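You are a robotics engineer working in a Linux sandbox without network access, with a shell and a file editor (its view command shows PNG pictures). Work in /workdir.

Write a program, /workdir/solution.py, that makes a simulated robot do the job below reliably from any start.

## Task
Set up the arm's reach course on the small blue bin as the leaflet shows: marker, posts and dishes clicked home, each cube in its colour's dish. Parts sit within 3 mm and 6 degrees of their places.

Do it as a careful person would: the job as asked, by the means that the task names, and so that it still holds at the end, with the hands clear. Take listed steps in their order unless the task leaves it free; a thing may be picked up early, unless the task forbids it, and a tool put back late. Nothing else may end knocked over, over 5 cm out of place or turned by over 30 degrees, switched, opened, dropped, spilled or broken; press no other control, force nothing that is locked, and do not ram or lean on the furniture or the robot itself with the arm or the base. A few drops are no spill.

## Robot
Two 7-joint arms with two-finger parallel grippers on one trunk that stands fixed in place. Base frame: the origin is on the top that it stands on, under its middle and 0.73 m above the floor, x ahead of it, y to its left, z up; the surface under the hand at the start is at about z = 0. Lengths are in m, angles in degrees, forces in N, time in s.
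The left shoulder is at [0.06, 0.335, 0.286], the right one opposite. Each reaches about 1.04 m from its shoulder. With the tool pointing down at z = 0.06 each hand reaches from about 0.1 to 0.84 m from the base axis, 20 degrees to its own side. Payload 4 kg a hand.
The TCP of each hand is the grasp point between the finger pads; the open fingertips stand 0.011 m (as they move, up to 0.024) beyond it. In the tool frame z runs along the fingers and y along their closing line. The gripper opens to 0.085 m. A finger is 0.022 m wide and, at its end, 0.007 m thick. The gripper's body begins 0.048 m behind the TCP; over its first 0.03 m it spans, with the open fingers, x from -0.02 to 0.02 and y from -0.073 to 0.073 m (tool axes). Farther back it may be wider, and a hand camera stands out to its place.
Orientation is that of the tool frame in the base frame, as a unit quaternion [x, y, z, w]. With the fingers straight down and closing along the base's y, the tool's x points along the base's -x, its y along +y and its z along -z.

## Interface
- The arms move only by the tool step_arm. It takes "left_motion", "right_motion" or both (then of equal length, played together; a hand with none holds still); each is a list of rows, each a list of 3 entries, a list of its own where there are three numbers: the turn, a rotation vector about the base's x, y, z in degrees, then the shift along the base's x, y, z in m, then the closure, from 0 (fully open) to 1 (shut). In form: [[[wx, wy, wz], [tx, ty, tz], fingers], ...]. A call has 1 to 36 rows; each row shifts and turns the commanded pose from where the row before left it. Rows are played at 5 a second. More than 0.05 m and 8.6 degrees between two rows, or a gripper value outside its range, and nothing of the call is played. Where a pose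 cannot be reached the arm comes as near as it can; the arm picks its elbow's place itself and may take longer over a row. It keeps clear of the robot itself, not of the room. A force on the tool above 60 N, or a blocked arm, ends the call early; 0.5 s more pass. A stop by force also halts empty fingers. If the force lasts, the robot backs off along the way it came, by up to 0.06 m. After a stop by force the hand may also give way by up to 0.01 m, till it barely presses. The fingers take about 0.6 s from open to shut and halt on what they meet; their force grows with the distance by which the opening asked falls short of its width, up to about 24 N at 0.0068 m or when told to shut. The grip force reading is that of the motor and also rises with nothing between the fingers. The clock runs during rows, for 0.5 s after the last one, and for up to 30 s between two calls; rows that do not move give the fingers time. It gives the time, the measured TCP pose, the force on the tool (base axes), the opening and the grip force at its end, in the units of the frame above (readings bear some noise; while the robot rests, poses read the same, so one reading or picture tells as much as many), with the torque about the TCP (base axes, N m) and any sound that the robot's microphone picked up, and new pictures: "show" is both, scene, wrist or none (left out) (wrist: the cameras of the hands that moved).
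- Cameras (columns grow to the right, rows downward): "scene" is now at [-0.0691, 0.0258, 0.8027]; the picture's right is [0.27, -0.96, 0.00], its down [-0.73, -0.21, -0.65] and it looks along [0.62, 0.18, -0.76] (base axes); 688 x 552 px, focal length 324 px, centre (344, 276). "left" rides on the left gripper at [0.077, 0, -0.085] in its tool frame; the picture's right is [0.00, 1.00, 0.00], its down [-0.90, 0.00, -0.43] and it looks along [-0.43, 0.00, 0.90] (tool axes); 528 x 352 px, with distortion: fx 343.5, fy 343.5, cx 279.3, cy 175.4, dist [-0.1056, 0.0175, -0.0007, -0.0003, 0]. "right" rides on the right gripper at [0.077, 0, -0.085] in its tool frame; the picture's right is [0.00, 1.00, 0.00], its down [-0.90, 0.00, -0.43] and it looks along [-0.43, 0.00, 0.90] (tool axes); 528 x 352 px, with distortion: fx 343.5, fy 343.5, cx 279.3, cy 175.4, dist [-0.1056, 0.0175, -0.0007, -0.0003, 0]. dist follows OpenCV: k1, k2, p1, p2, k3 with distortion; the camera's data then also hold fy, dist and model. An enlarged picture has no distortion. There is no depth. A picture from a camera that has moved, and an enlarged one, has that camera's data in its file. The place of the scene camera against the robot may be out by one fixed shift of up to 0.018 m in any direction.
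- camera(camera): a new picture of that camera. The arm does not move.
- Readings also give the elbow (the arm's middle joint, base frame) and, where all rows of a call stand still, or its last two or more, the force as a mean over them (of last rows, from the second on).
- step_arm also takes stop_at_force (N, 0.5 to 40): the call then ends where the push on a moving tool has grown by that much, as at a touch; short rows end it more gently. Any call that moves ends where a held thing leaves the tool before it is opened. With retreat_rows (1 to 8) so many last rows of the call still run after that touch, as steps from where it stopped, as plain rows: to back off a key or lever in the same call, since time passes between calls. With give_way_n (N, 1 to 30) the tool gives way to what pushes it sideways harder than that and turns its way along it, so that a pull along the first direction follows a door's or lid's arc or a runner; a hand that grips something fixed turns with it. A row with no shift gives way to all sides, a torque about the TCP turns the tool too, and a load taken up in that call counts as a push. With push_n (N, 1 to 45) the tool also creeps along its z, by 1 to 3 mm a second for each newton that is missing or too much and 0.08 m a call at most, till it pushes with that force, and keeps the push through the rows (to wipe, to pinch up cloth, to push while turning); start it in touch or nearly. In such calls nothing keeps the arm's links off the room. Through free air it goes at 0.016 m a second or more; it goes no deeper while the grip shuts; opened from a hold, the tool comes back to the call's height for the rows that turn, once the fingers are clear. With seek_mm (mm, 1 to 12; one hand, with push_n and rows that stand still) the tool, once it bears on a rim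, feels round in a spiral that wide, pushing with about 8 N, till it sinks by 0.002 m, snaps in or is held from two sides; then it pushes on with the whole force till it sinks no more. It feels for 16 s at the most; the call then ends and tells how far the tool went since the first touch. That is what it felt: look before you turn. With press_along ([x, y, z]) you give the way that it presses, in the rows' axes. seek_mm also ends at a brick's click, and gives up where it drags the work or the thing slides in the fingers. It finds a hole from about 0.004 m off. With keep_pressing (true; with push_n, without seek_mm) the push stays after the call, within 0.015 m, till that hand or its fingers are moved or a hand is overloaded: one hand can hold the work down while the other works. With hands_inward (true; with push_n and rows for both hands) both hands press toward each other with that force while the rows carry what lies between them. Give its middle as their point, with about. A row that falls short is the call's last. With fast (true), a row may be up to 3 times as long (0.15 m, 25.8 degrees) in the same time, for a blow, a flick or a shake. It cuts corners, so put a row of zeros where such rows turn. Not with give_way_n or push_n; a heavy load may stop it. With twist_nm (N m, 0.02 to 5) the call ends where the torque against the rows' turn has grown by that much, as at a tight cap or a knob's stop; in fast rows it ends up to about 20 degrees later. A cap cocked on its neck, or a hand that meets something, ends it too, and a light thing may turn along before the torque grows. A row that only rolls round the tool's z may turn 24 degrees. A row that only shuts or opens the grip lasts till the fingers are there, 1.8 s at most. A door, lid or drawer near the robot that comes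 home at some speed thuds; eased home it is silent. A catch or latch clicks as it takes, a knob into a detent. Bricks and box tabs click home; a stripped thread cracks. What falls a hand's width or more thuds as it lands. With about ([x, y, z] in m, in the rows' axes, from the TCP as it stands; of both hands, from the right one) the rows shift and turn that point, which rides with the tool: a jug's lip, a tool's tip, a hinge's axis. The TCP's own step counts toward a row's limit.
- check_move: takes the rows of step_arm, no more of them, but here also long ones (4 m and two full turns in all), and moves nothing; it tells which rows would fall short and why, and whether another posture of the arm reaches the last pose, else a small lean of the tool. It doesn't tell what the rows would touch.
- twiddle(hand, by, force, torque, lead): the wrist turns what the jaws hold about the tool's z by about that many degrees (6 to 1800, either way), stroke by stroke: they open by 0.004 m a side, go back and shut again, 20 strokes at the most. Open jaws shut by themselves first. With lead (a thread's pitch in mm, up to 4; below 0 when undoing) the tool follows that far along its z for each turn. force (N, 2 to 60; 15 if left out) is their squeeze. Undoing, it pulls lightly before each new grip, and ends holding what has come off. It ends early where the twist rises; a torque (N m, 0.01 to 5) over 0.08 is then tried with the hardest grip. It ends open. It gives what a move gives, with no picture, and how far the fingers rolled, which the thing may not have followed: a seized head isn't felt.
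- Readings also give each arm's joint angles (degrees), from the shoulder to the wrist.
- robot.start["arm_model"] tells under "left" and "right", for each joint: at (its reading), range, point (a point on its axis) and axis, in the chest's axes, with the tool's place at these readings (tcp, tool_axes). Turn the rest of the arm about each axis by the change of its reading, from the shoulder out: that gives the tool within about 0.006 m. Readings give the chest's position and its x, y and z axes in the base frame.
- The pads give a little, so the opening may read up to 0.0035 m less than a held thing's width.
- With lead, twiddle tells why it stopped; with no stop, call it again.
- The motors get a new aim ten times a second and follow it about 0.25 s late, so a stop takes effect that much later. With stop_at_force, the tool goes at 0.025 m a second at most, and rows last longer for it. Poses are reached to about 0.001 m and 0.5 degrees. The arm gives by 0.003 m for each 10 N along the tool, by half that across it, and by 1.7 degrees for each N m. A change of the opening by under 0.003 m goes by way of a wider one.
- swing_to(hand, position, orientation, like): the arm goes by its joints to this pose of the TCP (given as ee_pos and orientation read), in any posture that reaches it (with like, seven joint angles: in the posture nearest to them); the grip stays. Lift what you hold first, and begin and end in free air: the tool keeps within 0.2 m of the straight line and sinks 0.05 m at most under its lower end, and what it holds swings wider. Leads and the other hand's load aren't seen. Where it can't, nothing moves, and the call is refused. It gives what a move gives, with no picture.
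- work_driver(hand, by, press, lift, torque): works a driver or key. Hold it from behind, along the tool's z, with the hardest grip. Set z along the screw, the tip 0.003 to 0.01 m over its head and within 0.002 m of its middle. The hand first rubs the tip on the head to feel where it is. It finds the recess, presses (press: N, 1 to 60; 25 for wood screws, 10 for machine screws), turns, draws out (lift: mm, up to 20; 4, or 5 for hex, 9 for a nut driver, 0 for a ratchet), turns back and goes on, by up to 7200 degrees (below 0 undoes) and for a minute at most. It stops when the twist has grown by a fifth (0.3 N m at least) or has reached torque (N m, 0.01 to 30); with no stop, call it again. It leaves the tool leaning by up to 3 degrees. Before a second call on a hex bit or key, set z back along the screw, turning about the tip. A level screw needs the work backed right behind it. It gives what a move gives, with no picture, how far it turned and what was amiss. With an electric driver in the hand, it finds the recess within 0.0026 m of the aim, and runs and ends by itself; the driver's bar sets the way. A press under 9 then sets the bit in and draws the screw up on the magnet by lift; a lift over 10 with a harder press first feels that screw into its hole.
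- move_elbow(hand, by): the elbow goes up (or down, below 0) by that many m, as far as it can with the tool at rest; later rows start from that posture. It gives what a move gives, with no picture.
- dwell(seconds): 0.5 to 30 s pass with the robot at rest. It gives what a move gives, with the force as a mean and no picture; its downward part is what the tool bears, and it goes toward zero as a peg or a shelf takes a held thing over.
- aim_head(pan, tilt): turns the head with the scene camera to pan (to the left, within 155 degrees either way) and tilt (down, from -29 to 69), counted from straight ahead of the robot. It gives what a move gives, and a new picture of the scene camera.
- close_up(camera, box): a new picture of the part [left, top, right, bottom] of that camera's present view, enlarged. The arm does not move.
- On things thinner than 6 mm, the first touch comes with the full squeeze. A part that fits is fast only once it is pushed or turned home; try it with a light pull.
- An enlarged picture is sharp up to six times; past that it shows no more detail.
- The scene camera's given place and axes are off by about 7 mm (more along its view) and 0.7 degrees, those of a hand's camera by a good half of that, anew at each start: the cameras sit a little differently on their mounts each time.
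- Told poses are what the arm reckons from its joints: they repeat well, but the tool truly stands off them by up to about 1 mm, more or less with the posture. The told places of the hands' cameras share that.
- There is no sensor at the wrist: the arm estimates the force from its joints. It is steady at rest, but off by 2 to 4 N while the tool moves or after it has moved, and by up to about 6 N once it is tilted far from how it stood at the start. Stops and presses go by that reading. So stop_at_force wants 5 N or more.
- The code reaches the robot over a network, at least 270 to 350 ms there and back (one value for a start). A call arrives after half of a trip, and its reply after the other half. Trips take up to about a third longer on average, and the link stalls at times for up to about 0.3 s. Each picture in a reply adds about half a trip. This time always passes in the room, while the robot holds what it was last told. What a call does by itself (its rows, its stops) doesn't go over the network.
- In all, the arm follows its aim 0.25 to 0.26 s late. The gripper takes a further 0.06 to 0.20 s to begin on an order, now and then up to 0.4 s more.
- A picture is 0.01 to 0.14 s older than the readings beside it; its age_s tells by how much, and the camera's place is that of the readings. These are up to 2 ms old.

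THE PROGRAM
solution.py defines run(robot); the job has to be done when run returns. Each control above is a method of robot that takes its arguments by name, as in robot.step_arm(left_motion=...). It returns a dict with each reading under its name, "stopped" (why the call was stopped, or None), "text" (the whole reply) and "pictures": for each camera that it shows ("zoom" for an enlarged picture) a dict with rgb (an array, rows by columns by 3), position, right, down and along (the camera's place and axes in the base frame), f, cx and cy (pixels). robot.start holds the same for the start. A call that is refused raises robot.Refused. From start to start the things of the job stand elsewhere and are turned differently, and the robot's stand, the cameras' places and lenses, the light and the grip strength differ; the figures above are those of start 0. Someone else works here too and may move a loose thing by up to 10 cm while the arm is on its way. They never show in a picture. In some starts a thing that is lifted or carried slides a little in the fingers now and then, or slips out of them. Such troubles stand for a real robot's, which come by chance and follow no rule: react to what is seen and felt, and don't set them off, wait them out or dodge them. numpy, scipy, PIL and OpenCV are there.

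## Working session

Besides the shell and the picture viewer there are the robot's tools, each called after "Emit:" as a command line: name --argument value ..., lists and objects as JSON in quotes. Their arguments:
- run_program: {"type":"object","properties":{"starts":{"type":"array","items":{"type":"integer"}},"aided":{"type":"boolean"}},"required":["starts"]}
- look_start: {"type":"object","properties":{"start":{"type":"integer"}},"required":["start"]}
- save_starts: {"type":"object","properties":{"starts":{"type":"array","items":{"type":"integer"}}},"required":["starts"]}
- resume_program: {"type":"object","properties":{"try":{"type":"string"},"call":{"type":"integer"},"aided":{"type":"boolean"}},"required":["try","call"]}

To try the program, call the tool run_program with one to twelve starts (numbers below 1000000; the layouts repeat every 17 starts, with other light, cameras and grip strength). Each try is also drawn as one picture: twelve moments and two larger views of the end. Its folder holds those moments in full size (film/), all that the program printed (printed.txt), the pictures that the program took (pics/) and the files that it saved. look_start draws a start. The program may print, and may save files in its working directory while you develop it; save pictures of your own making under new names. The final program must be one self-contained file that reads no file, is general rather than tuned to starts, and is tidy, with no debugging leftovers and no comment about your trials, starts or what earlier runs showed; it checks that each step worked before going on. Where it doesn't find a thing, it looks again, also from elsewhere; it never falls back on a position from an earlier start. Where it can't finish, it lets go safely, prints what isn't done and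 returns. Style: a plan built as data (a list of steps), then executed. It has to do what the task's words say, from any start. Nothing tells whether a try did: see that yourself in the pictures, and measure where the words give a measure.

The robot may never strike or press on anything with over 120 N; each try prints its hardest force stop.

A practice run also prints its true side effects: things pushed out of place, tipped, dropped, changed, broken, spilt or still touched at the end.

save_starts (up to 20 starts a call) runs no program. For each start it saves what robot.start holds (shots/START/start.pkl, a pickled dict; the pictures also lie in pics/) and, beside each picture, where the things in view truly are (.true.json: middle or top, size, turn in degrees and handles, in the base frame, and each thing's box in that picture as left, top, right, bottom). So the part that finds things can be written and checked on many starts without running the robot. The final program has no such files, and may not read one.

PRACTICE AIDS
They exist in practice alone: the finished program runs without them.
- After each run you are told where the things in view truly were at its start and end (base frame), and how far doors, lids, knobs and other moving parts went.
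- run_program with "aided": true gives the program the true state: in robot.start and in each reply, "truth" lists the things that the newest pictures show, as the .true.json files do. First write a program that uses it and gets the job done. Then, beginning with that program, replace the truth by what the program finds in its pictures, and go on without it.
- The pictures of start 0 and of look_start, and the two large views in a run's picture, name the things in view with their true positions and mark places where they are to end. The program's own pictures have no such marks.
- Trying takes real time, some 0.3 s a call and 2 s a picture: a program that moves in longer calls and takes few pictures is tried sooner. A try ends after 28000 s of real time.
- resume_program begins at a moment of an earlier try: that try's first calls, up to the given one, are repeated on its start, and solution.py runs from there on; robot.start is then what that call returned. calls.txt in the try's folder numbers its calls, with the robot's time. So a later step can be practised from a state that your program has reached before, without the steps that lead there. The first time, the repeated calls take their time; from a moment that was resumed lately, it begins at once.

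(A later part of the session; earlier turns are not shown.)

```bash
cd /workdir; cat src/30_plan.py
```

```text
# ---------------------------------------------------------------- planning

class Arm:
    """One arm's kinematics, from the model that the robot tells, and the mount of its camera."""

    def __init__(self, start, side):
        model = start["arm_model"][side]
        axes, origin = np.array(start["chest axes"]).T, np.array(start["chest position"])
        self.side = side
        self.mount = np.zeros(7)
        self.calibrated = False
        self.other_arm = None
        self.casts = []
        self.grip_middles = [0.0]
        self.told = np.radians(model["at"])
        self.limits = np.radians(model["range"]).T
        self.points = np.array(model["point"]) @ axes.T + origin
        self.axes = unit(np.array(model["axis"]) @ axes.T)
        self.tool = make_pose(Rotation.from_matrix(axes @ np.array(model["tool_axes"]).T).as_matrix(),
                              axes @ model["tcp"] + origin)
        tool, points, axes = (values[0] for values in self.forward(np.zeros((1, 7))))
        self.signs = np.sign(axes[:, 1] + axes[:, 2])
        self.stretched = tool[:3, :3]
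        self.shoulder = np.append(points[0, :2], points[1, 2])
        self.upper, self.fore, self.hand = np.diff([*points[1::2, 2], tool[2, 3]])
        outward = np.sign(self.shoulder[1])
        self.parking = make_pose(turn("z", np.radians(-120 * outward)) @ TOOL_DOWN, (0.24, 0.62 * outward, 0.40))
        self.parked = self.inverse(self.parking[None])[0]

    def forward(self, joints):
        """Tool poses, points on the joints and the joints' axes for rows of joint angles."""
        rotation, shift = np.tile(np.eye(3), (len(joints), 1, 1)), np.zeros((len(joints), 3))
        points, axes = [], []
        for point, axis, angle in zip(self.points, self.axes, (joints - self.told).T):
            points.append(rotation @ point + shift)
            axes.append(rotation @ axis)
            rotation = rotation @ Rotation.from_rotvec(angle[:, None] * axis).as_matrix()
            shift = points[-1] - rotation @ point
        return make_pose(rotation, shift) @ self.tool, np.stack(points, 1), np.stack(axes, 1)

    def inverse(self, tools):
        """Joint angles with the elbow up for rows of tool poses, and the room (radians) left to the limits."""
        aims = tools[:, :3, 3].copy()
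        for _ in range(3):
            reach = aims - self.hand * tools[:, :3, 2] - self.shoulder
            bend = np.arccos(np.clip(((reach ** 2).sum(1) - self.upper ** 2 - self.fore ** 2)
                                     / (2 * self.upper * self.fore), -1, 1))
            pan = np.arctan2(reach[:, 1], reach[:, 0])
            lift = (np.arctan2(np.hypot(reach[:, 0], reach[:, 1]), reach[:, 2])
                    - np.arctan2(self.fore * np.sin(bend), self.upper + self.fore * np.cos(bend)))
            wrist = (turn("z", pan) @ turn("y", lift + bend)).swapaxes(1, 2) @ tools[:, :3, :3] @ self.stretched.T
            pitch = np.arccos(np.clip(wrist[:, 2, 2], -1, 1))
            joints = self.signs * np.stack([pan, lift, 0 * pan, bend, np.arctan2(wrist[:, 1, 2], wrist[:, 0, 2]),
                                            pitch, np.arctan2(wrist[:, 2, 1], -wrist[:, 2, 0])], 1)
            misses = tools[:, :3, 3] - self.forward(joints)[0][:, :3, 3]
            aims += misses
        room = np.minimum(joints - self.limits[0], self.limits[1] - joints).min(1)
        room = np.minimum.reduce([room, pitch - np.radians(12), bend - np.radians(12)])
        return joints, np.where(np.linalg.norm(misses, axis=1) < 0.008, room, -1)

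    def balls(self, joints, hand, tools=None):
        """Centres (a set for each row of joints) and radii of the hand's balls, then of the arm's."""
        found, points, _ = self.forward(joints)
        shoulder, elbow, wrist = (points[:, None, k] for k in (1, 3, 5))
        shares = np.linspace(0.4, 1, 5)[:, None], np.linspace(0.15, 1, 7)[:, None]
        centres = [to_world(found if tools is None else tools, hand[:, :3]),
                   shoulder + shares[0] * (elbow - shoulder), elbow + shares[1] * (wrist - elbow)]
        return np.concatenate(centres, 1), np.concatenate([hand[:, 3], [0.05] * 4, [0.07], [0.05] * 6, [0.06]])


def finger_reach(opening):
    """How far the fingertips stand beyond the TCP."""
    return np.sqrt(0.057 ** 2 - (opening / 2 - 0.0051) ** 2) - 0.032


def both_sides(balls):
    balls = np.array(balls, float)
    return np.concatenate([balls, balls[balls[:, 1] > 0] * (1, -1, 1, 1)])


def finger_balls(opening):
    """Balls (x, y, z, radius in the tool frame) that cover the fingers."""
    half, tip = opening / 2, finger_reach(opening)
    pads = [(x, half + 0.0035, tip - back, 0.0037) for x in (-0.0075, 0, 0.0075) for back in (0.0035, 0.015, 0.028)]
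    return both_sides(pads + [(0, half + 0.008, tip - back, 0.007) for back in (0.014, 0.027)])


def body_balls(opening):
    """Balls that cover the rest of the hand and its cameras."""
    half, tip = opening / 2, finger_reach(opening)
    links = [(x, half + 0.008, tip - 0.044, 0.011) for x in (-0.006, 0.006)]
    links += list(np.linspace((0, half + 0.024, tip - 0.05, 0.012), (0, 0.060, -0.08, 0.014), 4))
    palm = [(0, 0.015, -0.068, 0.021), (0, 0.025, -0.09, 0.022), (-0.042, 0, -0.095, 0.019), (-0.042, 0, -0.112, 0.019)]
    stem = [(0, 0, z, 0.043) for z in np.linspace(-0.125, -0.265, 5)]
    cameras = [(0.081, 0, -0.098, 0.024), (0.055, 0, -0.112, 0.012), *((0.062, y, -0.155, 0.023) for y in (0, 0.03))]
    return both_sides(links + palm + stem + cameras)


def hand_hulls(opening):
    """Sets of corners (tool frame) around the pads, knuckles and links, which the hand's camera can't see past."""
    half, tip = opening / 2, finger_reach(opening)
    pad = [(half + out, tip - back) for out in (0, 0.008) for back in (0.0005, 0.038)]
    knuckle = [(half + out, tip - back) for out, back in ((0.007, 0.012), (0.016, 0.019), (0.021, 0.04), (0.002, 0.038),
                                                          (0.001, 0.06), (0.02, 0.06))]
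    link = [(half + 0.010, tip - 0.042), (half + 0.028, tip - 0.042), (0.075, -0.075), (half + 0.005, tip - 0.07)]
    return [np.array([(x, side * y, z) for x in (-FINGER_HALF, FINGER_HALF) for y, z in corners])
            for corners in (pad, knuckle, link) for side in (-1, 1)]


def load_balls(part, grip):
    """Small balls on a held part; grip is its pose in the tool frame."""
    points = to_world(grip, part.shape.edges(np.array([1.0, 0, 0]))[0][::3])
    return np.concatenate([points, np.full(points.shape[:-1] + (1,), 0.002)], -1)


def clearance(obstacles, centres, radii, fingers=0):
    """The least gap beyond the margins for each set of balls, and the same but for fingers near a floor."""
    least = roomy = np.full(centres.shape[:-2], np.inf)
    for item in obstacles:
        gaps = item.shape.distance(to_local(item.pose, centres)) - radii - item.margin
        least = np.minimum(least, gaps.min(-1))
        roomy = np.minimum(roomy, gaps[..., fingers * item.floor:].min(-1))
    return least, roomy


class Router:
    """Finds postures that lead clear of everything from start to goal. Barred lists (from, to) pairs to leave out."""

    def __init__(self, arm, obstacles, hand, start, goal, barred=()):
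        self.arm, self.obstacles, self.hand, self.barred = arm, obstacles + [LOW_AIR], hand, barred
        self.ends = np.array([start, goal])
        self.tools = arm.forward(self.ends)[0]
        self.slack = self.gaps(self.ends) - 0.002
        self.limits = arm.limits + [[0.05], [-0.05]]

    def route(self):
        """The route over postures near the straight way, or else through a narrow passage; None if there is none."""
        raised, room = self.arm.inverse(np.concatenate([shifted(self.tools, UP * z) for z in (0.04, 0.08, 0.15, 0.25)]))
        lifted = [np.linspace(*self.ends, 7) - np.eye(7)[1] * angle for angle in (0.15, 0.3, 0.5)]
        scattered = np.repeat(lifted[1], 12, 0) + RANDOM.normal(0, 0.3, (84, 7))
        nodes = np.clip(np.concatenate([raised[room > 0.05], *lifted, scattered]), *self.limits)
        route = self.shortest(nodes[self.free(nodes)])
        return self.passage() if route is None else route

    def gaps(self, joints):
        return clearance(self.obstacles, *self.arm.balls(joints, self.hand))[0]

    def free(self, joints):
        """Whether postures keep their distance from everything. Near the route's ends, less will do."""
        away = cdist(self.arm.forward(joints)[0][:, :3, 3], self.tools[:, :3, 3])
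        return self.gaps(joints) >= np.minimum((self.slack + 0.2 * away).min(1), 0.02)

    def clear(self, first, second):
        return (not any(np.abs(np.array(pair) - [first, second]).max() < 0.05 for pair in self.barred)
                and self.free(np.linspace(first, second, int(3 + np.abs(second - first).sum() / 0.03))).all())

    def shortest(self, nodes):
        """The shortest clear route over some of the nodes, or None."""
        nodes = np.concatenate([self.ends, nodes])
        places = self.arm.forward(nodes)[0][:, :3, 3]
        lengths = (0.3 + cdist(nodes, nodes, "chebyshev") + 0.15 * cdist(nodes, nodes, "cityblock")
                   + 3 * cdist(places, places))
        checked = {}
        while len(checked) < 200:
            before = dijkstra(lengths, indices=0, return_predecessors=True)[1]
            if before[1] < 0:
                break
            route = [1]
            while route[0] != 0:
                route.insert(0, before[route[0]])
            for leg in zip(route, route[1:]):
                checked[leg] = checked.get(leg) or self.clear(*nodes[list(leg)])
                if not checked[leg]:
                    lengths[leg] = np.inf
                    break
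            else:
                return nodes[route]
        return None

    def passage(self):
        """Grows a tree of free postures from each end till they meet. Gives the route through them, or None."""
        trees = [[[end]] for end in self.ends]
        for side in (0, 1) * 125:
            own, other = (np.array([branch[-1] for branch in trees[k]]) for k in (side, 1 - side))
            joining = np.argsort(cdist(other, own).min(1) + RANDOM.uniform(0, 0.5, len(other)))[:3]
            around = RANDOM.choice(np.concatenate([own, other]), 9) + RANDOM.normal(0, (1, 1, 0, 1, 1, 1, 0.5), (9, 7))
            aims = np.concatenate([other[joining], np.clip(around, *self.limits)])
            roots = cdist(aims, own).argmin(1)
            shares = np.minimum(1, 0.9 / (np.abs(aims - own[roots]).sum(1, keepdims=True) + 1e-9))
            lines = np.linspace(own[roots], own[roots] + shares * (aims - own[roots]), 21, axis=1)[:, 1:]
            counts = self.free(lines.reshape(-1, 7)).reshape(len(aims), -1).cumprod(1).sum(1)
            for k, (root, line, count) in enumerate(zip(roots, lines, counts)):
                if k < len(joining) and count == len(line) and shares[k] == 1:
                    return self.shortened((trees[side][root] + trees[1 - side][joining[k]][::-1])[::1 - 2 * side])
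                if count > 2:
                    trees[side].append(trees[side][root] + [line[count - 2]])
        return None

    def shortened(self, route):
        """The route without the postures that can be skipped."""
        kept = [0]
        while kept[-1] < len(route) - 1:
            skips = (k for k in range(len(route) - 1, kept[-1] + 1, -1) if self.clear(route[kept[-1]], route[k]))
            kept.append(next(skips, kept[-1] + 1))
        return np.array(route)[kept]


def approach(tools):
    """The way out from tool poses: up by LIFT, then back along the fingers to the hover pose.

    Near the table, where nothing sits in a hole, the way up slants back too, which clears the bin's sloping wall.
    """
    up = LIFT * np.array([0, 0.5, 1, 1, 1, 1])[:, None]
    back = BACK / 3 * np.array([0, 0, 0, 1, 2, 3])[:, None]
    tools = tools[..., None, :, :]
    slant = 0.4 * ramp(tools[..., 2, 3:], 0.028, 0.020) * tools[..., :3, 2] * (1, 1, 0)
    return shifted(tools, up * (UP - slant) - back * tools[..., :3, 2])


def serving_costs(arm, world, part, tools, grips, jaws, leeway=0.0):
    """How awkward it is to take or leave the part at each tool pose; infinite where it can't be done.

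    From the third attempt at a part on, chance has a say, so that a way that keeps failing is given up.
    """
    ways = approach(tools)
    count = ways.shape[1]
    joints, room = arm.inverse(ways.reshape(-1, 4, 4))
    joints, room = joints.reshape(-1, count, 7), room.reshape(-1, count).min(1)
    usable = (room > 0.06 - 25 * leeway) & (np.ptp(joints, axis=1).max(1) < 0.9)
    costs = np.full(len(tools), np.inf)
    if usable.any():
        ways, grips, obstacles = ways[usable], grips[usable], world.obstacles(arm, without=part)
        fingers = np.concatenate([finger_balls(jaws.shut), finger_balls(jaws.open)])
        hand = np.concatenate([fingers, body_balls(jaws.open)])
        balls = arm.balls(joints[usable].reshape(-1, 7), hand, ways.reshape(-1, 4, 4))
        least, roomy = (gaps.reshape(-1, count).min(1) for gaps in clearance(obstacles, *balls, len(fingers)))
        load = to_world(ways @ grips[:, None], load_balls(part, np.eye(4))[:, :3])
        resting = clearance([item for item in obstacles if not item.floor], load[:, 0], 0.001)[0]
        carried = clearance(obstacles, load[:, 2:], 0.001)[0].min(1) - np.minimum(resting, 0) if jaws != SHUT else 1
        middles = to_world(ways[:, 0] @ grips, part.shape.middle[None])[:, 0]
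        blind = sum(hidden(obstacles, middles, to_world(ways[:, k], CAMERA_PLACE[None])[:, 0]) for k in (2, -1))
        costs[usable] = np.where((least > -leeway) & (carried > -4 * leeway),
                                 2.5 * ramp(roomy, 0.018, 0) ** 2 + ramp(carried, 0.008, 0) + 2.0 * blind
                                 + ramp(room[usable], 0.35, 0.06), np.inf)
    return costs + RANDOM.random(len(costs)) * np.clip(part.attempts - 2, 0, 3), joints[:, -1]


def can_serve(move, world, part, leeway):
    """Whether there is room for the hand and the part on the way to and from the move's pick."""
    return serving_costs(move.arm, world, part, move.pick[None], move.grip[None], move.jaws, leeway)[0][0] < np.inf


def spun(part, pose):
    """The poses that look the same as this one and keep the y axis, along which the fingers close, level."""
    poses = pose @ make_pose(turn("z", part.shape.spins))
    return poses[np.abs(poses[:, 2, 1]) < 0.3]


# Pick and place are tool poses; grip is the part's pose in the tool frame. Jaws tells the fingers' opening
# on the part and on the way to it.
Move = namedtuple("Move", "cost arm pick grip jaws place")
Jaws = namedtuple("Jaws", "shut open")
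SHUT = Jaws(0, 0)


def jaws_for(width, spare=LET_GO):
    return Jaws(width, min(width + spare, FULL_OPENING))


def off_floor(tools, floor, opening, reach, least=0.0):
    """The tool poses, raised till the fingertips' corners clear the floor, and by least in any case."""
    corners = [(x, side * opening / 2, reach) for x in (-FINGER_HALF, FINGER_HALF) for side in (-1, 1)]
    short = floor + 0.002 - to_world(tools, corners)[..., 2].min(-1)
    return shifted(tools, np.maximum(short, least)[..., None] * UP)


def contact(shape, grips, reach):
    """How much of a part's body lies between the pads, as a share of what makes a full grip."""
    x, _, z = np.moveaxis(to_world(grips, np.linspace(shape.low, shape.high, 40)[:, None] * UP), -1, 0)
    padded = (np.abs(x) < FINGER_HALF) & (z < reach) & (z > reach - 0.037)
    return padded.mean(-1) * (shape.high - shape.low) / min(shape.high - shape.low, 0.016)


def best_picks(arm, world, part, joints, tools, grips, costs, jaws, leeway=0.0):
    """From each column of a table of tool poses, the cheapest that clears the part and its surroundings."""
    hand = np.concatenate([finger_balls(jaws.open) + (0, 0, 0, 0.005 - leeway), body_balls(jaws.open)])
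    free = (part.shape.distance(to_world(np.linalg.inv(grips), hand[:, :3])) - hand[:, 3]).min(-1)
    tried = np.isfinite(costs) & (free > -0.003) & (tilt_of(tools) > 179 - STEEPEST)
    costs = np.where(tried, costs + 0.8 * np.radians(180 - tilt_of(tools)) ** 2, np.inf)
    for failed in part.failed_picks:
        alike = np.einsum("...ij,ij->...j", tools[..., :3, :3], failed[:3, :3])
        costs += 2.0 * (np.abs(alike[..., 1]) > 0.85) + 2.0 * (alike.sum(-1) > 2.5)
    if tried.any():
        serving, postures = serving_costs(arm, world, part, tools[tried], grips[tried], jaws, leeway)
        costs[tried] += serving + 0.25 * np.abs(postures - joints).max(1) + 0.1 * np.abs(postures[:, 6])
    return [Move(costs[best, k], arm, tools[best, k], grips[best, k], jaws, None)
            for k, best in enumerate(costs.argmin(0)) if costs[best, k] < np.inf]


def square_picks(arm, world, part, joints, pose):
    """For each style and each lean of the tool against the part, the best way to take it at a pose."""
    shape, reach, bases = part.shape, finger_reach(part.width), spun(part, pose)[:, None]
    leans = np.radians(np.arange(-180, 180, 10))
    rotations = TOOL_DOWN @ turn("y", leans)
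    lowest = {"dish": 0.005, "cube": 0.011}.get(part.kind, max(PEG + 0.004, shape.height - 0.046))
    heights = np.where(np.cos(leans) > 0.2, lowest + 0.010 * np.cos(leans) + FINGER_HALF * np.abs(np.sin(leans)),
                       shape.middle[2])
    usual = bases @ make_pose(rotations, heights[:, None] * UP - (reach - 0.010) * rotations[:, :, 2])
    for spare, higher in STYLES if len(bases) else ():
        tools = off_floor(usual, world.floor(to_world(pose, shape.middle)), part.width + spare, reach, higher)
        grips = np.linalg.inv(tools) @ bases
        held = contact(shape, grips, reach)
        costs = 2 * ramp(held, 1, 0.5) + 8 * np.abs(bases[..., 2, 1]) + 1.2 * (leans - 0.1) ** 2 + 200 * higher
        costs = np.where(held > 0.5, costs, np.inf)
        yield from best_picks(arm, world, part, joints, tools, grips, costs, jaws_for(part.width, spare))


def end_picks(arm, world, part, joints, pose):
    """Ways to take a short lying post by its ends. They need no room at its sides."""
    length = part.shape.height
    if part.kind != "post" or abs(pose[2, 2]) > 0.2 or length > FULL_OPENING - 0.006:
        return []
    leans, offsets = np.meshgrid(np.radians(np.arange(-60, 61, 5)), np.linspace(-0.008, 0.008, 5))
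    yaws = np.arctan2(pose[1, 2], pose[0, 2]) + np.radians([90, -90])
    rotations = np.concatenate(turn("z", yaws)[:, None, None] @ TOOL_DOWN @ turn("y", leans))
    offsets = np.tile(offsets, (2, 1))
    middle, reach = to_world(pose, length / 2 * UP), finger_reach(length)
    places = middle + offsets[..., None] * rotations[..., 0] - (reach - 0.005) * rotations[..., 2]
    tools = off_floor(make_pose(rotations, places), world.floor(middle), length, reach)
    return best_picks(arm, world, part, joints, tools, np.linalg.inv(tools) @ pose, 100 * np.abs(offsets),
                      jaws_for(length, 0.012), leeway=0.002)


def rough_picks(arm, world, part, joints, pose):
    """Ways to get a piece of the part's body between the fingers, however it is turned against them."""
    shape, reach = part.shape, finger_reach(part.width)
    extents = np.array([np.pi, 1.05, 0.5, 0.008, (shape.high - shape.low) / 2 * (part.kind == "post")])
    for spare in (spare for spare in ROUGH_SPARES if part.width + spare <= FULL_OPENING):
        yaws, leans, rolls, offsets, alongs = RANDOM.uniform(-1, 1, (5, 250, 12)) * extents[:, None, None]
        rotations = turn("z", yaws) @ TOOL_DOWN @ turn("y", leans) @ turn("x", rolls)
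        middles = to_world(pose, shape.middle + alongs[..., None] * UP)
        places = middles + offsets[..., None] * rotations[..., 0] - (reach - 0.004) * rotations[..., 2]
        tools = off_floor(make_pose(rotations, places), world.floor(middles), part.width + spare, reach)
        grips = np.linalg.inv(tools) @ pose
        held = contact(shape, grips, reach)
        costs = (3 * ramp(held, 1, 0.3) + 3 * np.abs(rolls) + 100 * np.abs(offsets) + 30 * np.abs(alongs)
                 + 3 * np.abs(grips[..., 1, 2]) + 60 * spare)
        yield from best_picks(arm, world, part, joints, tools, grips, np.where(held > 0.3, costs, np.inf),
                              jaws_for(part.width, spare), leeway=0.001)


def shoves(arm, world, part, joints, pose):
    """Ways to push the part along the level with shut fingers. A lying post is pushed lengthwise or rolled."""
    middle, reach = to_world(pose, part.shape.middle), finger_reach(0)
    outline, floor = to_world(pose, part.shape.edges(UP)[0]), world.floor(middle)
    walls = [item for item in world.things(without=part) if not item.floor or item.shape is world.holder.shape]
    bearings = np.radians(np.arange(0, 360, 90 if part.kind == "post" and abs(pose[2, 2]) < 0.5 else 30))
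    for way in turn("z", np.arctan2(pose[1, 2], pose[0, 2]) + bearings)[:, :, 0]:
        for length in (0.03, 0.07):
            path = np.linspace(0, length, 8)[:, None] * way
            gaps = gap(walls, outline + path[:, None]).min(1)
            if gaps.min() < min(gaps[0], 0) - 0.004 or not world.on_known_table(middle + path[-1]):
                break
            yaws, leans, rolls = RANDOM.uniform(-1, 1, (3, 300, 1)) * np.array([np.pi, 1.05, 0.6])[:, None, None]
            rotations = turn("z", yaws) @ TOOL_DOWN @ turn("y", leans) @ turn("x", rolls)
            behind = middle + (((outline - middle) @ way).min() - 0.016) * way
            tools = off_floor(make_pose(rotations, behind - (reach - 0.002) * rotations[..., 2]), floor, 0.014, reach)
            grips, costs, travel = np.linalg.inv(tools) @ pose, 3 * np.abs(rolls), (length + 0.008) * way
            for share in (1, 0.33, 0.67):
                left = np.isfinite(costs)
                if left.any():
                    further = shifted(tools[left], share * travel)
                    costs[left] += serving_costs(arm, world, part, further, grips[left], SHUT, 0.001)[0] / 3
            for move in best_picks(arm, world, part, joints, tools, grips, costs, SHUT, leeway=0.001):
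                yield move._replace(place=shifted(move.pick, travel))


def place_options(move, world, part, goals):
    """The move, completed for each of the goals that it can serve. The cheapest come first."""
    tools = goals @ np.linalg.inv(move.grip)
    tools = tools[tilt_of(tools) > 179 - STEEPEST]
    if not len(tools):
        return []
    grips = np.broadcast_to(move.grip, tools.shape)
    costs, postures = serving_costs(move.arm, world, part, tools, grips, jaws_for(move.jaws.shut))
    costs += 0.2 * np.abs(postures - move.arm.inverse(move.pick[None])[0]).max(1)
    return [move._replace(cost=move.cost + costs[k], place=tools[k]) for k in np.argsort(costs) if costs[k] < np.inf]


def direct_move(picks, world, part):
    """The cheapest of the picks that can take the part straight to its place and keep that in view, or None."""
    best = None
    for pick in picks:
        if best is not None and pick.cost > best.cost:
            break
        if -45 < np.degrees(np.arctan2(pick.grip[0, 2], -pick.grip[2, 2])) < 65:
            for move in place_options(pick, world, part, spun(part, world.landing(part)))[:1]:
                best = move if best is None or move.cost < best.cost else best
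    return best


def side_moves(picks, world, part, rotations):
    """Moves that set the part down on a free spot of the table in one of the orientations, turned any way.

    The more upright it ends, the earlier the move comes.
    """
    if not picks:
        return []
    cells = table_cells(world)
    cells = cells[world.on_known_table(cells)]
    room = gap(world.things(without=part), cells + 0.015 * UP)
    costs = 3 * ramp(room, 0.10, 0.04) + 4 * np.linalg.norm(cells - picks[0].pick[:3, 3], axis=1)
    spots = []
    for k in np.argsort(costs):
        if room[k] > 0.04 and len(spots) < 4 and all(np.linalg.norm(cells[k] - other) > 0.07 for other in spots):
            spots.append(cells[k])
    rotations = [turn("z", yaw) @ rotation for yaw in np.radians(np.arange(0, 360, 30)) for rotation in rotations]
    goals = [resting_pose(part.shape, rotation, cell) for cell in spots for rotation in rotations]
    goals = np.reshape(goals, (-1, 4, 4))
    moves = [move for pick in picks[:36] for move in place_options(pick, world, part, goals)[:3]]
    return sorted(moves, key=lambda move: move.cost + tilt_of(move.place @ move.grip) / 12)


def set_down_rotations(part, most=180):
    """The orientations, tilted by less than most, in which a part may be set down. A dish on edge falls on its hub."""
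    tilts = {"cube": [0], "dish": [0, 47, -47, 75, -75, 90, -90]}.get(part.kind, [0, 90, -90])
    return turn("y", np.radians([tilt for tilt in tilts if abs(tilt) < max(most, 1)]))


def can_carry(move, world, part):
    """Whether there is a route for the held part from the pick to the place."""
    hand = np.concatenate([finger_balls(move.jaws.shut), body_balls(move.jaws.shut), load_balls(part, move.grip)])
    ends = move.arm.inverse(approach(np.array([move.pick, move.place]))[:, -1])[0]
    return Router(move.arm, world.obstacles(move.arm, without=part), hand, *ends).route() is not None


def table_cells(world):
    """Points 3 cm apart on what is level around the plate."""
    x, y = np.mgrid[-0.6:0.6:0.03, -0.6:0.6:0.03].reshape(2, -1)
    cells = to_world(world.plate, np.column_stack([x, y, 0 * x])[np.hypot(x, y) < 0.6])
    cells[:, 2] = world.floor(cells)
    return cells


def best_view(arm, world, hand, joints, target, distance, points, weights, earlier, facing):
    """The tool pose whose camera looks at target and sees the most weight of the points from the front, or None.

    It keeps to small moves, or, with earlier views given, to turns unlike theirs.
    """
    sides = [(0, 0)] + list(itertools.product(np.radians(np.arange(0, 360, 45)), np.radians([18, 36])))
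    rolls = turn("z", np.radians(np.arange(0, 360, 30)))
    obstacles, covers = world.obstacles(arm), world.fixtures()
    best, best_worth = None, 0
    for bearing, lean in sides:
        rotations = turn("z", bearing) @ turn("y", lean) @ TOOL_DOWN @ rolls @ turn("x", np.radians(-7))
        eye = target + distance * turn("z", bearing) @ turn("y", lean) @ UP
        tools = make_pose(rotations, eye) @ np.linalg.inv(make_pose(CAMERA_AXES, CAMERA_PLACE))
        postures, room = arm.inverse(tools)
        usable = (room > 0.1) & (clearance(obstacles, *arm.balls(postures, hand, tools))[0] > 0.015)
        if not usable.any():
            continue
        x, y, depth = np.moveaxis((points - eye) @ rotations, -1, 0)
        framed = (np.abs(x) < 0.68 * depth) & (np.abs(y) < 0.45 * depth) & (depth < 0.6)
        past_fingers = (y < 0.17 * depth) | (np.abs(x) < 0.28 * depth)
        seen = (framed & past_fingers & ~hidden(covers, points, eye)) @ weights / weights.sum()
        worth = seen * (unit(eye - target) @ facing) * (1 - 0.06 * np.abs(postures - joints).max(1))
        if len(earlier):
            alike = np.einsum("nij,mij->nm", tools[:, :3, :3], np.array(earlier)[:, :3, :3]).max(1)
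            worth = seen * (0.2 + np.arccos(np.clip((alike - 1) / 2, 0, 1)))
        if (worth * usable).max() > best_worth:
            best, best_worth = tools[(worth * usable).argmax()], (worth * usable).max()
    return best
```

```bash
cd /workdir; cat src/40_move.py; cat src/90_dev.py; cat tools/ed.py
```

```text
# ---------------------------------------------------------------- moving

class Hands:
    """Works one arm at a time while the other is parked, and knows what the fingers hold."""

    def __init__(self, robot, world):
        self.robot, self.world = robot, world
        self.state = robot.start
        self.arms = [Arm(robot.start, side) for side in ("left", "right")]
        world.arm_bases = [Obstacle(Round((0, 0.34, 0.05)), make_pose(place=(*arm.shoulder[:2], 0)), 0.008, False)
                           for arm in self.arms]
        self.closure = 0.0
        self.held = None
        self.grip = None

    def call(self, control, **arguments):
        before, reply = self.tool, getattr(self.robot, control)(**arguments)
        self.state = {**self.state, "heard": None, "stopped": None, **reply}
        part, heard = self.held, str(self.state["heard"])
        if part is not None and ("snap" in heard or "pop" in heard):
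            part.seated = heard.rfind("snap") > heard.rfind("pop")
        if part is not None and self.opening < 0.004:
            self.held = None
            part.lose(before @ self.grip)
            raise Setback(f"the {part.name} slipped out of the fingers")
        return reply

    def joints(self, arm=None):
        return np.radians(self.state[f"{(arm or self.arm).side}_joint angles"])

    @property
    def tool(self):
        rotation = Rotation.from_quat(self.state[f"{self.arm.side}_orientation"])
        return make_pose(rotation.as_matrix(), self.state[f"{self.arm.side}_ee_pos"] - self.sag)

    @property
    def sag(self):
        """How much higher the tool's place reads than it is."""
        return self.arm.mount[6] * UP

    @property
    def opening(self):
        return min(self.state[f"{self.arm.side}_grip_width"], FULL_OPENING)

    def balls(self):
        """The balls of the hand and of what it holds."""
        load = [] if self.held is None else [load_balls(self.held, self.grip)]
        return np.concatenate([finger_balls(self.opening), body_balls(self.opening), *load])

    def present_move(self):
        """The grip on what is held, as a move that still lacks a place."""
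        return Move(0, self.arm, self.tool, self.grip, jaws_for(max(self.held.width, self.opening)), None)

    def select(self, arm):
        """Makes this the working arm. It keeps clear of the other as that stands, the other of it as parked."""
        other, = (each for each in self.arms if each is not arm)
        for mover, idle, joints in ((arm, other, self.joints(other)[None]), (other, arm, arm.parked)):
            centres, radii = idle.balls(joints, body_balls(FULL_OPENING)[::2])
            mover.other_arm = Obstacle(Balls(centres[0], radii), np.eye(4), 0.02, False)
        self.arm = arm
        self.closure = 1 - self.opening / FULL_OPENING

    def park(self):
        if np.linalg.norm(self.tool[:3, 3] - self.arm.parking[:3, 3]) > 0.02:
            self.travel(self.arm.parking)

    def step(self, rows, **options):
        return self.call("step_arm", **{f"{self.arm.side}_motion": rows}, **options)

    def still(self, count=1):
        return [[[0, 0, 0], [0, 0, 0], self.closure]] * count

    def set_opening(self, opening):
        self.closure = float(np.clip(1 - opening / FULL_OPENING, 0, 1))
        self.step(self.still())

    def glide(self, *targets, touch=None, pace=0.015):
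        """Goes in straight lines through the targets. With touch (N) it tells whether that force stopped it."""
        rows, start = [], self.tool
        for target in targets:
            spin = Rotation.from_matrix(target[:3, :3] @ start[:3, :3].T).as_rotvec(degrees=True)
            shift = target[:3, 3] - start[:3, 3]
            count = int(max(np.linalg.norm(shift) / pace, np.linalg.norm(spin) / 4)) + 1
            rows += [[(spin / count).tolist(), (shift / count).tolist(), self.closure]] * count
            start = target
        self.step(rows[:36], **({"stop_at_force": touch} if touch else {}))
        return bool(self.state["stopped"])

    def reach(self, *targets, touch=None):
        """Like glide, where nothing should be in the way."""
        self.glide(*targets, touch=touch)
        if np.linalg.norm(self.tool[:3, 3] - targets[-1][:3, 3]) > 0.005:
            raise Setback("the hand was stopped on its way")

    def push(self, place, force):
        """Goes slowly down to a place and beyond it till the force is reached."""
        target = shifted(place, -(0.009 + 0.0006 * force) * UP)
        if not self.glide(target, touch=force, pace=0.002 if force > FEEL else 0.001):
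            self.step([[[0, 0, 0], (self.tool - target)[:3, 3].tolist(), self.closure]])

    def withdraw(self):
        """Goes up and back to the hover pose."""
        self.glide(*approach(self.tool)[[2, -1]])

    def travel(self, target):
        if not self.find_way(target):
            raise Setback("the arm found no way")

    def find_way(self, target):
        """Swings to a pose in free air, around what is in the way. Tells whether there was a way."""
        goal, barred = self.arm.inverse(target[None])[0][0], []
        while len(barred) < 6:
            obstacles = self.world.obstacles(self.arm, without=self.held)
            route = Router(self.arm, obstacles, self.balls(), self.joints(), goal, barred).route()
            if route is None:
                break
            try:
                for leg in zip(route, route[1:]):
                    for joints in np.linspace(*leg, int(np.abs(leg[1] - leg[0]).max() / 1.8) + 2)[1:]:
                        pose = target if np.allclose(joints, goal) else self.arm.forward(joints[None])[0][0]
                        self.swing(pose, joints)
                return True
            except self.robot.Refused:
                barred.append(leg)
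        return False

    def swing(self, pose, joints):
        self.call("swing_to", hand=self.arm.side, position=(pose[:3, 3] + self.sag).tolist(),
                  orientation=Rotation.from_matrix(pose[:3, :3]).as_quat().tolist(), like=np.degrees(joints).tolist())
        if np.linalg.norm(self.tool[:3, 3] - pose[:3, 3]) > 0.02:
            raise Setback("the arm was stopped on its way")

    def look(self):
        picture = self.call("camera", camera=self.arm.side)["pictures"][self.arm.side]
        self.arm.casts.append(grey_balance(picture["rgb"]))
        view = View(picture, self.arm.mount, np.median(self.arm.casts, 0))
        for corners in hand_hulls(self.opening):
            view.cover(to_world(self.tool, corners))
        return view

    def look_at(self, target, distance, points, weights=None, earlier=(), facing=UP):
        """Goes to a good view of the points around target and takes it; None where there is none."""
        weights = np.ones(len(points)) if weights is None else weights
        pose = best_view(self.arm, self.world, self.balls(), self.joints(), target, distance, points, weights,
                         earlier, facing)
        return self.look() if pose is not None and self.find_way(pose) else None


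# ================================================================ DEV HOOKS
import pickle as _pk, time as _time, copy as _copy, traceback as _tb
_LOG = open("log.txt", "w", buffering=1)
_J = {}
def _log(*a):
    print("%6.1f" % _J["job"].hands.state["t"] if "job" in _J else "", *a, file=_LOG)
def _mm(v): return np.round(np.asarray(v) * 1000, 1).tolist()
def _truth(part, pose):
    if pose is None: return "nopose"
    T = _J["job"].hands.state.get("truth") or []
    c = [t for t in T if t["name"].endswith(part.kind)]
    m = to_world(pose, [0, 0, part.shape.height / 2])
    if not c: return "at%s tilt%.1f" % (np.round(m, 3).tolist(), tilt_of(pose))
    t = min(c, key=lambda t: np.linalg.norm(m - t["centre"]))
    y = " dyaw%.0f" % ((np.degrees(yaw_of(pose)) - t["yaw"] + 45) % 90 - 45) if part.kind == "cube" else ""
    return "at%s err%s tilt%.1f/%s%s" % (np.round(m, 3).tolist(), _mm(m - t["centre"]), tilt_of(pose), t["tilt"], y)
def _wrap(cls, name):
    def deco(f):
        old = getattr(cls, name)
        setattr(cls, name, lambda self, *a, **k: f(old, self, *a, **k))
    return deco
@_wrap(Job, "__init__")
def _(old, self, robot):
    old(self, robot); _J["job"] = self; _J["n"] = 0; _J["calls"] = 0
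@_wrap(Hands, "call")
def _(old, self, control, **k):
    _J["calls"] += 1
    try:
        r = old(self, control, **k)
    except self.robot.Refused as e:
        _log("   REFUSED", control, str(e)[:200]); raise
    if "pictures" in r and r["pictures"]: _J["pic"] = r["pictures"]
    s = self.arm.side
    if (r.get("stopped") and k.get("stop_at_force") not in (FEEL, CLICK, STIFF)) or r.get("heard") not in (None, "snap"):
        went = [l.split(":")[1].strip() for l in r["text"].split("\n") if "went since" in l]
        _log("   #%d" % _J["calls"], control, {a: b for a, b in k.items() if a in ("push_n", "stop_at_force")}, str(r.get("stopped"))[:90], "heard", r.get("heard"), went, "F", r.get(s + "_force"), "w", r.get(s + "_grip_width"))
    elif "short" in r.get("text", ""):
        _log("   #%d" % _J["calls"], control, [l for l in r["text"].split("\n") if "short" in l])
    return r
@_wrap(Hands, "swing")
def _(old, self, pose, joints):
    old(self, pose, joints)
    d = np.degrees(np.abs(self.joints() - joints).max())
    if d > 12: _log("   swing posture differs", np.degrees(joints).round(), np.degrees(self.joints()).round())
@_wrap(Hands, "look")
def _(old, self):
    v = old(self); _J["n"] += 1
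    p = dict(_J["pic"][self.arm.side]); p["png"] = cv2.imencode(".png", p.pop("rgb"))[1]
    w = self.world
    _pk.dump(dict(pic=p, truth=self.state.get("truth"), mount=self.arm.mount, tool=self.tool, opening=self.opening, held=self.held and self.held.name, grip=self.grip,
                  plate=w.plate, leaflet=w.leaflet, seated=[q.name for q in w.parts.values() if q.seated], propped=[q.name for q in w.parts.values() if q.propped], strayed={q.name: q.last_place for q in w.parts.values()}, parts={q.name: (q.pose, q.score, q.home) for q in (w.holder, *w.parts.values())}, call=_J["calls"], side=self.arm.side), open("look%03d.pkl" % _J["n"], "wb"))
    _log("  look%03d #%d" % (_J["n"], _J["calls"]))
    return v
@_wrap(Hands, "set_opening")
def _(old, self, o):
    old(self, o)
    if o == 0: _log("   closed", self.opening, self.state[self.arm.side + "_grasp_force"], self.state[self.arm.side + "_force"])
@_wrap(Job, "calibrate")
def _(old, self):
    old(self); m = self.hands.arm.mount
    _log("calibrated", self.hands.arm.side, _mm(m[:3]), np.degrees(m[3:6]).round(2), "sag", _mm(m[6]), "plate", self.world.plate[:3, 3].round(4), np.degrees(yaw_of(self.world.plate)).round(2))
@_wrap(Job, "find_leaflet")
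def _(old, self):
    old(self); L = self.world.leaflet
    _log("leaflet", None if L is None else (L[:2, 3].round(3), np.degrees(yaw_of(L)).round()))
@_wrap(Job, "find_parts")
def _(old, self):
    old(self)
    _log("parts", [(p.name, round(float(p.score), 2), None if p.pose is None else p.middle.round(2).tolist() + [round(float(tilt_of(p.pose)))]) for p in (self.world.holder, *self.world.parts.values())])
@_wrap(Job, "choose_move")
def _(old, self, part):
    m = old(self, part)
    _log(" move", part.name, m.arm.side, "lean%.0f cost%.1f spare%d" % (np.degrees(np.arctan2(m.grip[0, 2], -m.grip[2, 2])), m.cost, (m.jaws.open - part.width) * 1000), "" if m.place is None else "SIDE %s tilt %.0f->%.0f%s" % (m.place[:3, 3].round(2), tilt_of(part.pose), tilt_of(m.place @ m.grip), " propped" * part.propped), "cpu%.0f" % _time.process_time())
    return m
@_wrap(Job, "aim")
def _(old, self, part, move, limit):
    before = part.middle; m = old(self, part, move, limit)
    _log("   aim", "ok" if m else "REPLAN", "s%.2f" % part.score, _truth(part, part.pose), "moved", None if part.pose is None else _mm(part.middle - before))
    return m
def _inhand(self, part):
    h = self.hands; T = [t for t in (h.state.get("truth") or []) if t["name"].endswith(part.kind)]
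    if not T: return ""
    pose = h.tool @ h.grip; m = to_world(pose, [0, 0, part.shape.height / 2]); t = min(T, key=lambda t: np.linalg.norm(m - t["centre"]))
    return "true-est(part axes)%s tilt%.1f/%s" % (_mm((t["centre"] - m) @ pose[:3, :3]), tilt_of(pose), t["tilt"])
@_wrap(Job, "note_grip")
def _(old, self, part):
    g = self.hands.grip.copy(); _J["fits"] = []; old(self, part)
    _log("   noted", _J["fits"], _mm(to_local(g, self.hands.grip[:3, 3])), _inhand(self, part))
@_wrap(Job, "aim_anew")
def _(old, self, part, place):
    g = self.hands.grip.copy(); _J["fits"] = []; p = old(self, part, place)
    _log("   ANEW", _J["fits"], _mm(to_local(g, self.hands.grip[:3, 3])), _mm((p - place)[:3, 3]), _inhand(self, part)); return p
@_wrap(Job, "grip_higher")
def _(old, self, part):
    _log("   REGRIP", _inhand(self, part)); old(self, part)
@_wrap(Job, "slide")
def _(old, self, part):
    _J["fits"] = []; s = old(self, part)
    _log("   slide", _J["fits"], "slid%.1f" % (1000 * s), _inhand(self, part))
    return s
@_wrap(Fitter, "fit")
def _(old, self, *a, **k):
    s = old(self, *a, **k); _J.setdefault("fits", []).append(round(float(s.score), 2)); return s
@_wrap(Job, "check_plate")
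def _(old, self, view):
    b = self.world.plate; ok = old(self, view); p = self.world.plate
    _log("   plate", ok, len(match_holes(view, p)[0]), _mm(p[:3, 3] - b[:3, 3]), "%.2f" % np.degrees(yaw_of(p) - yaw_of(b)), "z%.4f" % p[2, 3])
    return ok
@_wrap(Hands, "push")
def _(old, self, target, force, **k):
    part = self.held; before = self.tool; old(self, target, force, **k)
    if part is not None and self.tool[2, 3] > 0.12:
        _log("   pushed", force, "SNAP" if part.seated else "-", "before", _mm((before - target)[:2, 3]), "vs landing", _mm((self.tool @ self.grip)[:3, 3] - self.world.landing(part)[:3, 3]), "" if self.state["stopped"] else "nostop")
@_wrap(Job, "measure")
def _(old, self, part, view, *c, **k):
    _J["fits"] = []; ok = old(self, part, view, *c, **k)
    _log("   base" if c else "   sits", part.name, ok, _J["fits"], np.round(np.array(self.world.offset(part)) * [1000, 1], 1).tolist() if part.pose is not None else None, _truth(part, part.pose))
    return ok
@_wrap(Job, "recover")
def _(old, self):
    try: old(self)
    except Exception as e: _log("!! RECOVER", e if isinstance(e, Setback) else _tb.format_exc()); raise
@_wrap(Part, "lose")
def _(old, self, *a, **k):
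    _log("   LOST", self.name, "score%.2f" % self.score); old(self, *a, **k)
_execute = execute
def execute(job, step):
    if step.arguments and step.arguments[0].home: return True
    if _J.get("stop"): return True
    _log("==", step.title, "#%d" % _J["calls"], "cpu%.0f" % _time.process_time())
    def action(job, *a):
        try: return step.action(job, *a)
        except (Setback, job.hands.robot.Refused) as e:
            _log("!! SETBACK", e); _J["setbacks"] = _J.get("setbacks", 0) + 1
            if _J["setbacks"] >= MAX_SETBACKS: _J["stop"] = True
            raise
        except Exception:
            _log("Error", _tb.format_exc()); _J["stop"] = True
            raise
    try:
        ok = _execute(job, step._replace(action=action))
    except Exception:
        _log(_tb.format_exc()); raise
    if step.title == STOP_AFTER: _J["stop"] = True
    return ok
H,S,P,M,J,D=[f'/workdir/src/{n}.py' for n in('10_head','20_see','30_plan','40_move','50_job','90_dev')]
def sub(path, old, new):
    s=open(path).read()
    assert s.count(old)==1, (path, old, s.count(old))
    open(path,'w').write(s.replace(old,new))
def span(path, first, after, new):
    s=open(path).read()
    assert s.count(first)==1, (first, s.count(first))
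    a=s.index(first); b=s.index(after,a+1) if after else len(s)
    open(path,'w').write(s[:a]+new+s[b:])
```

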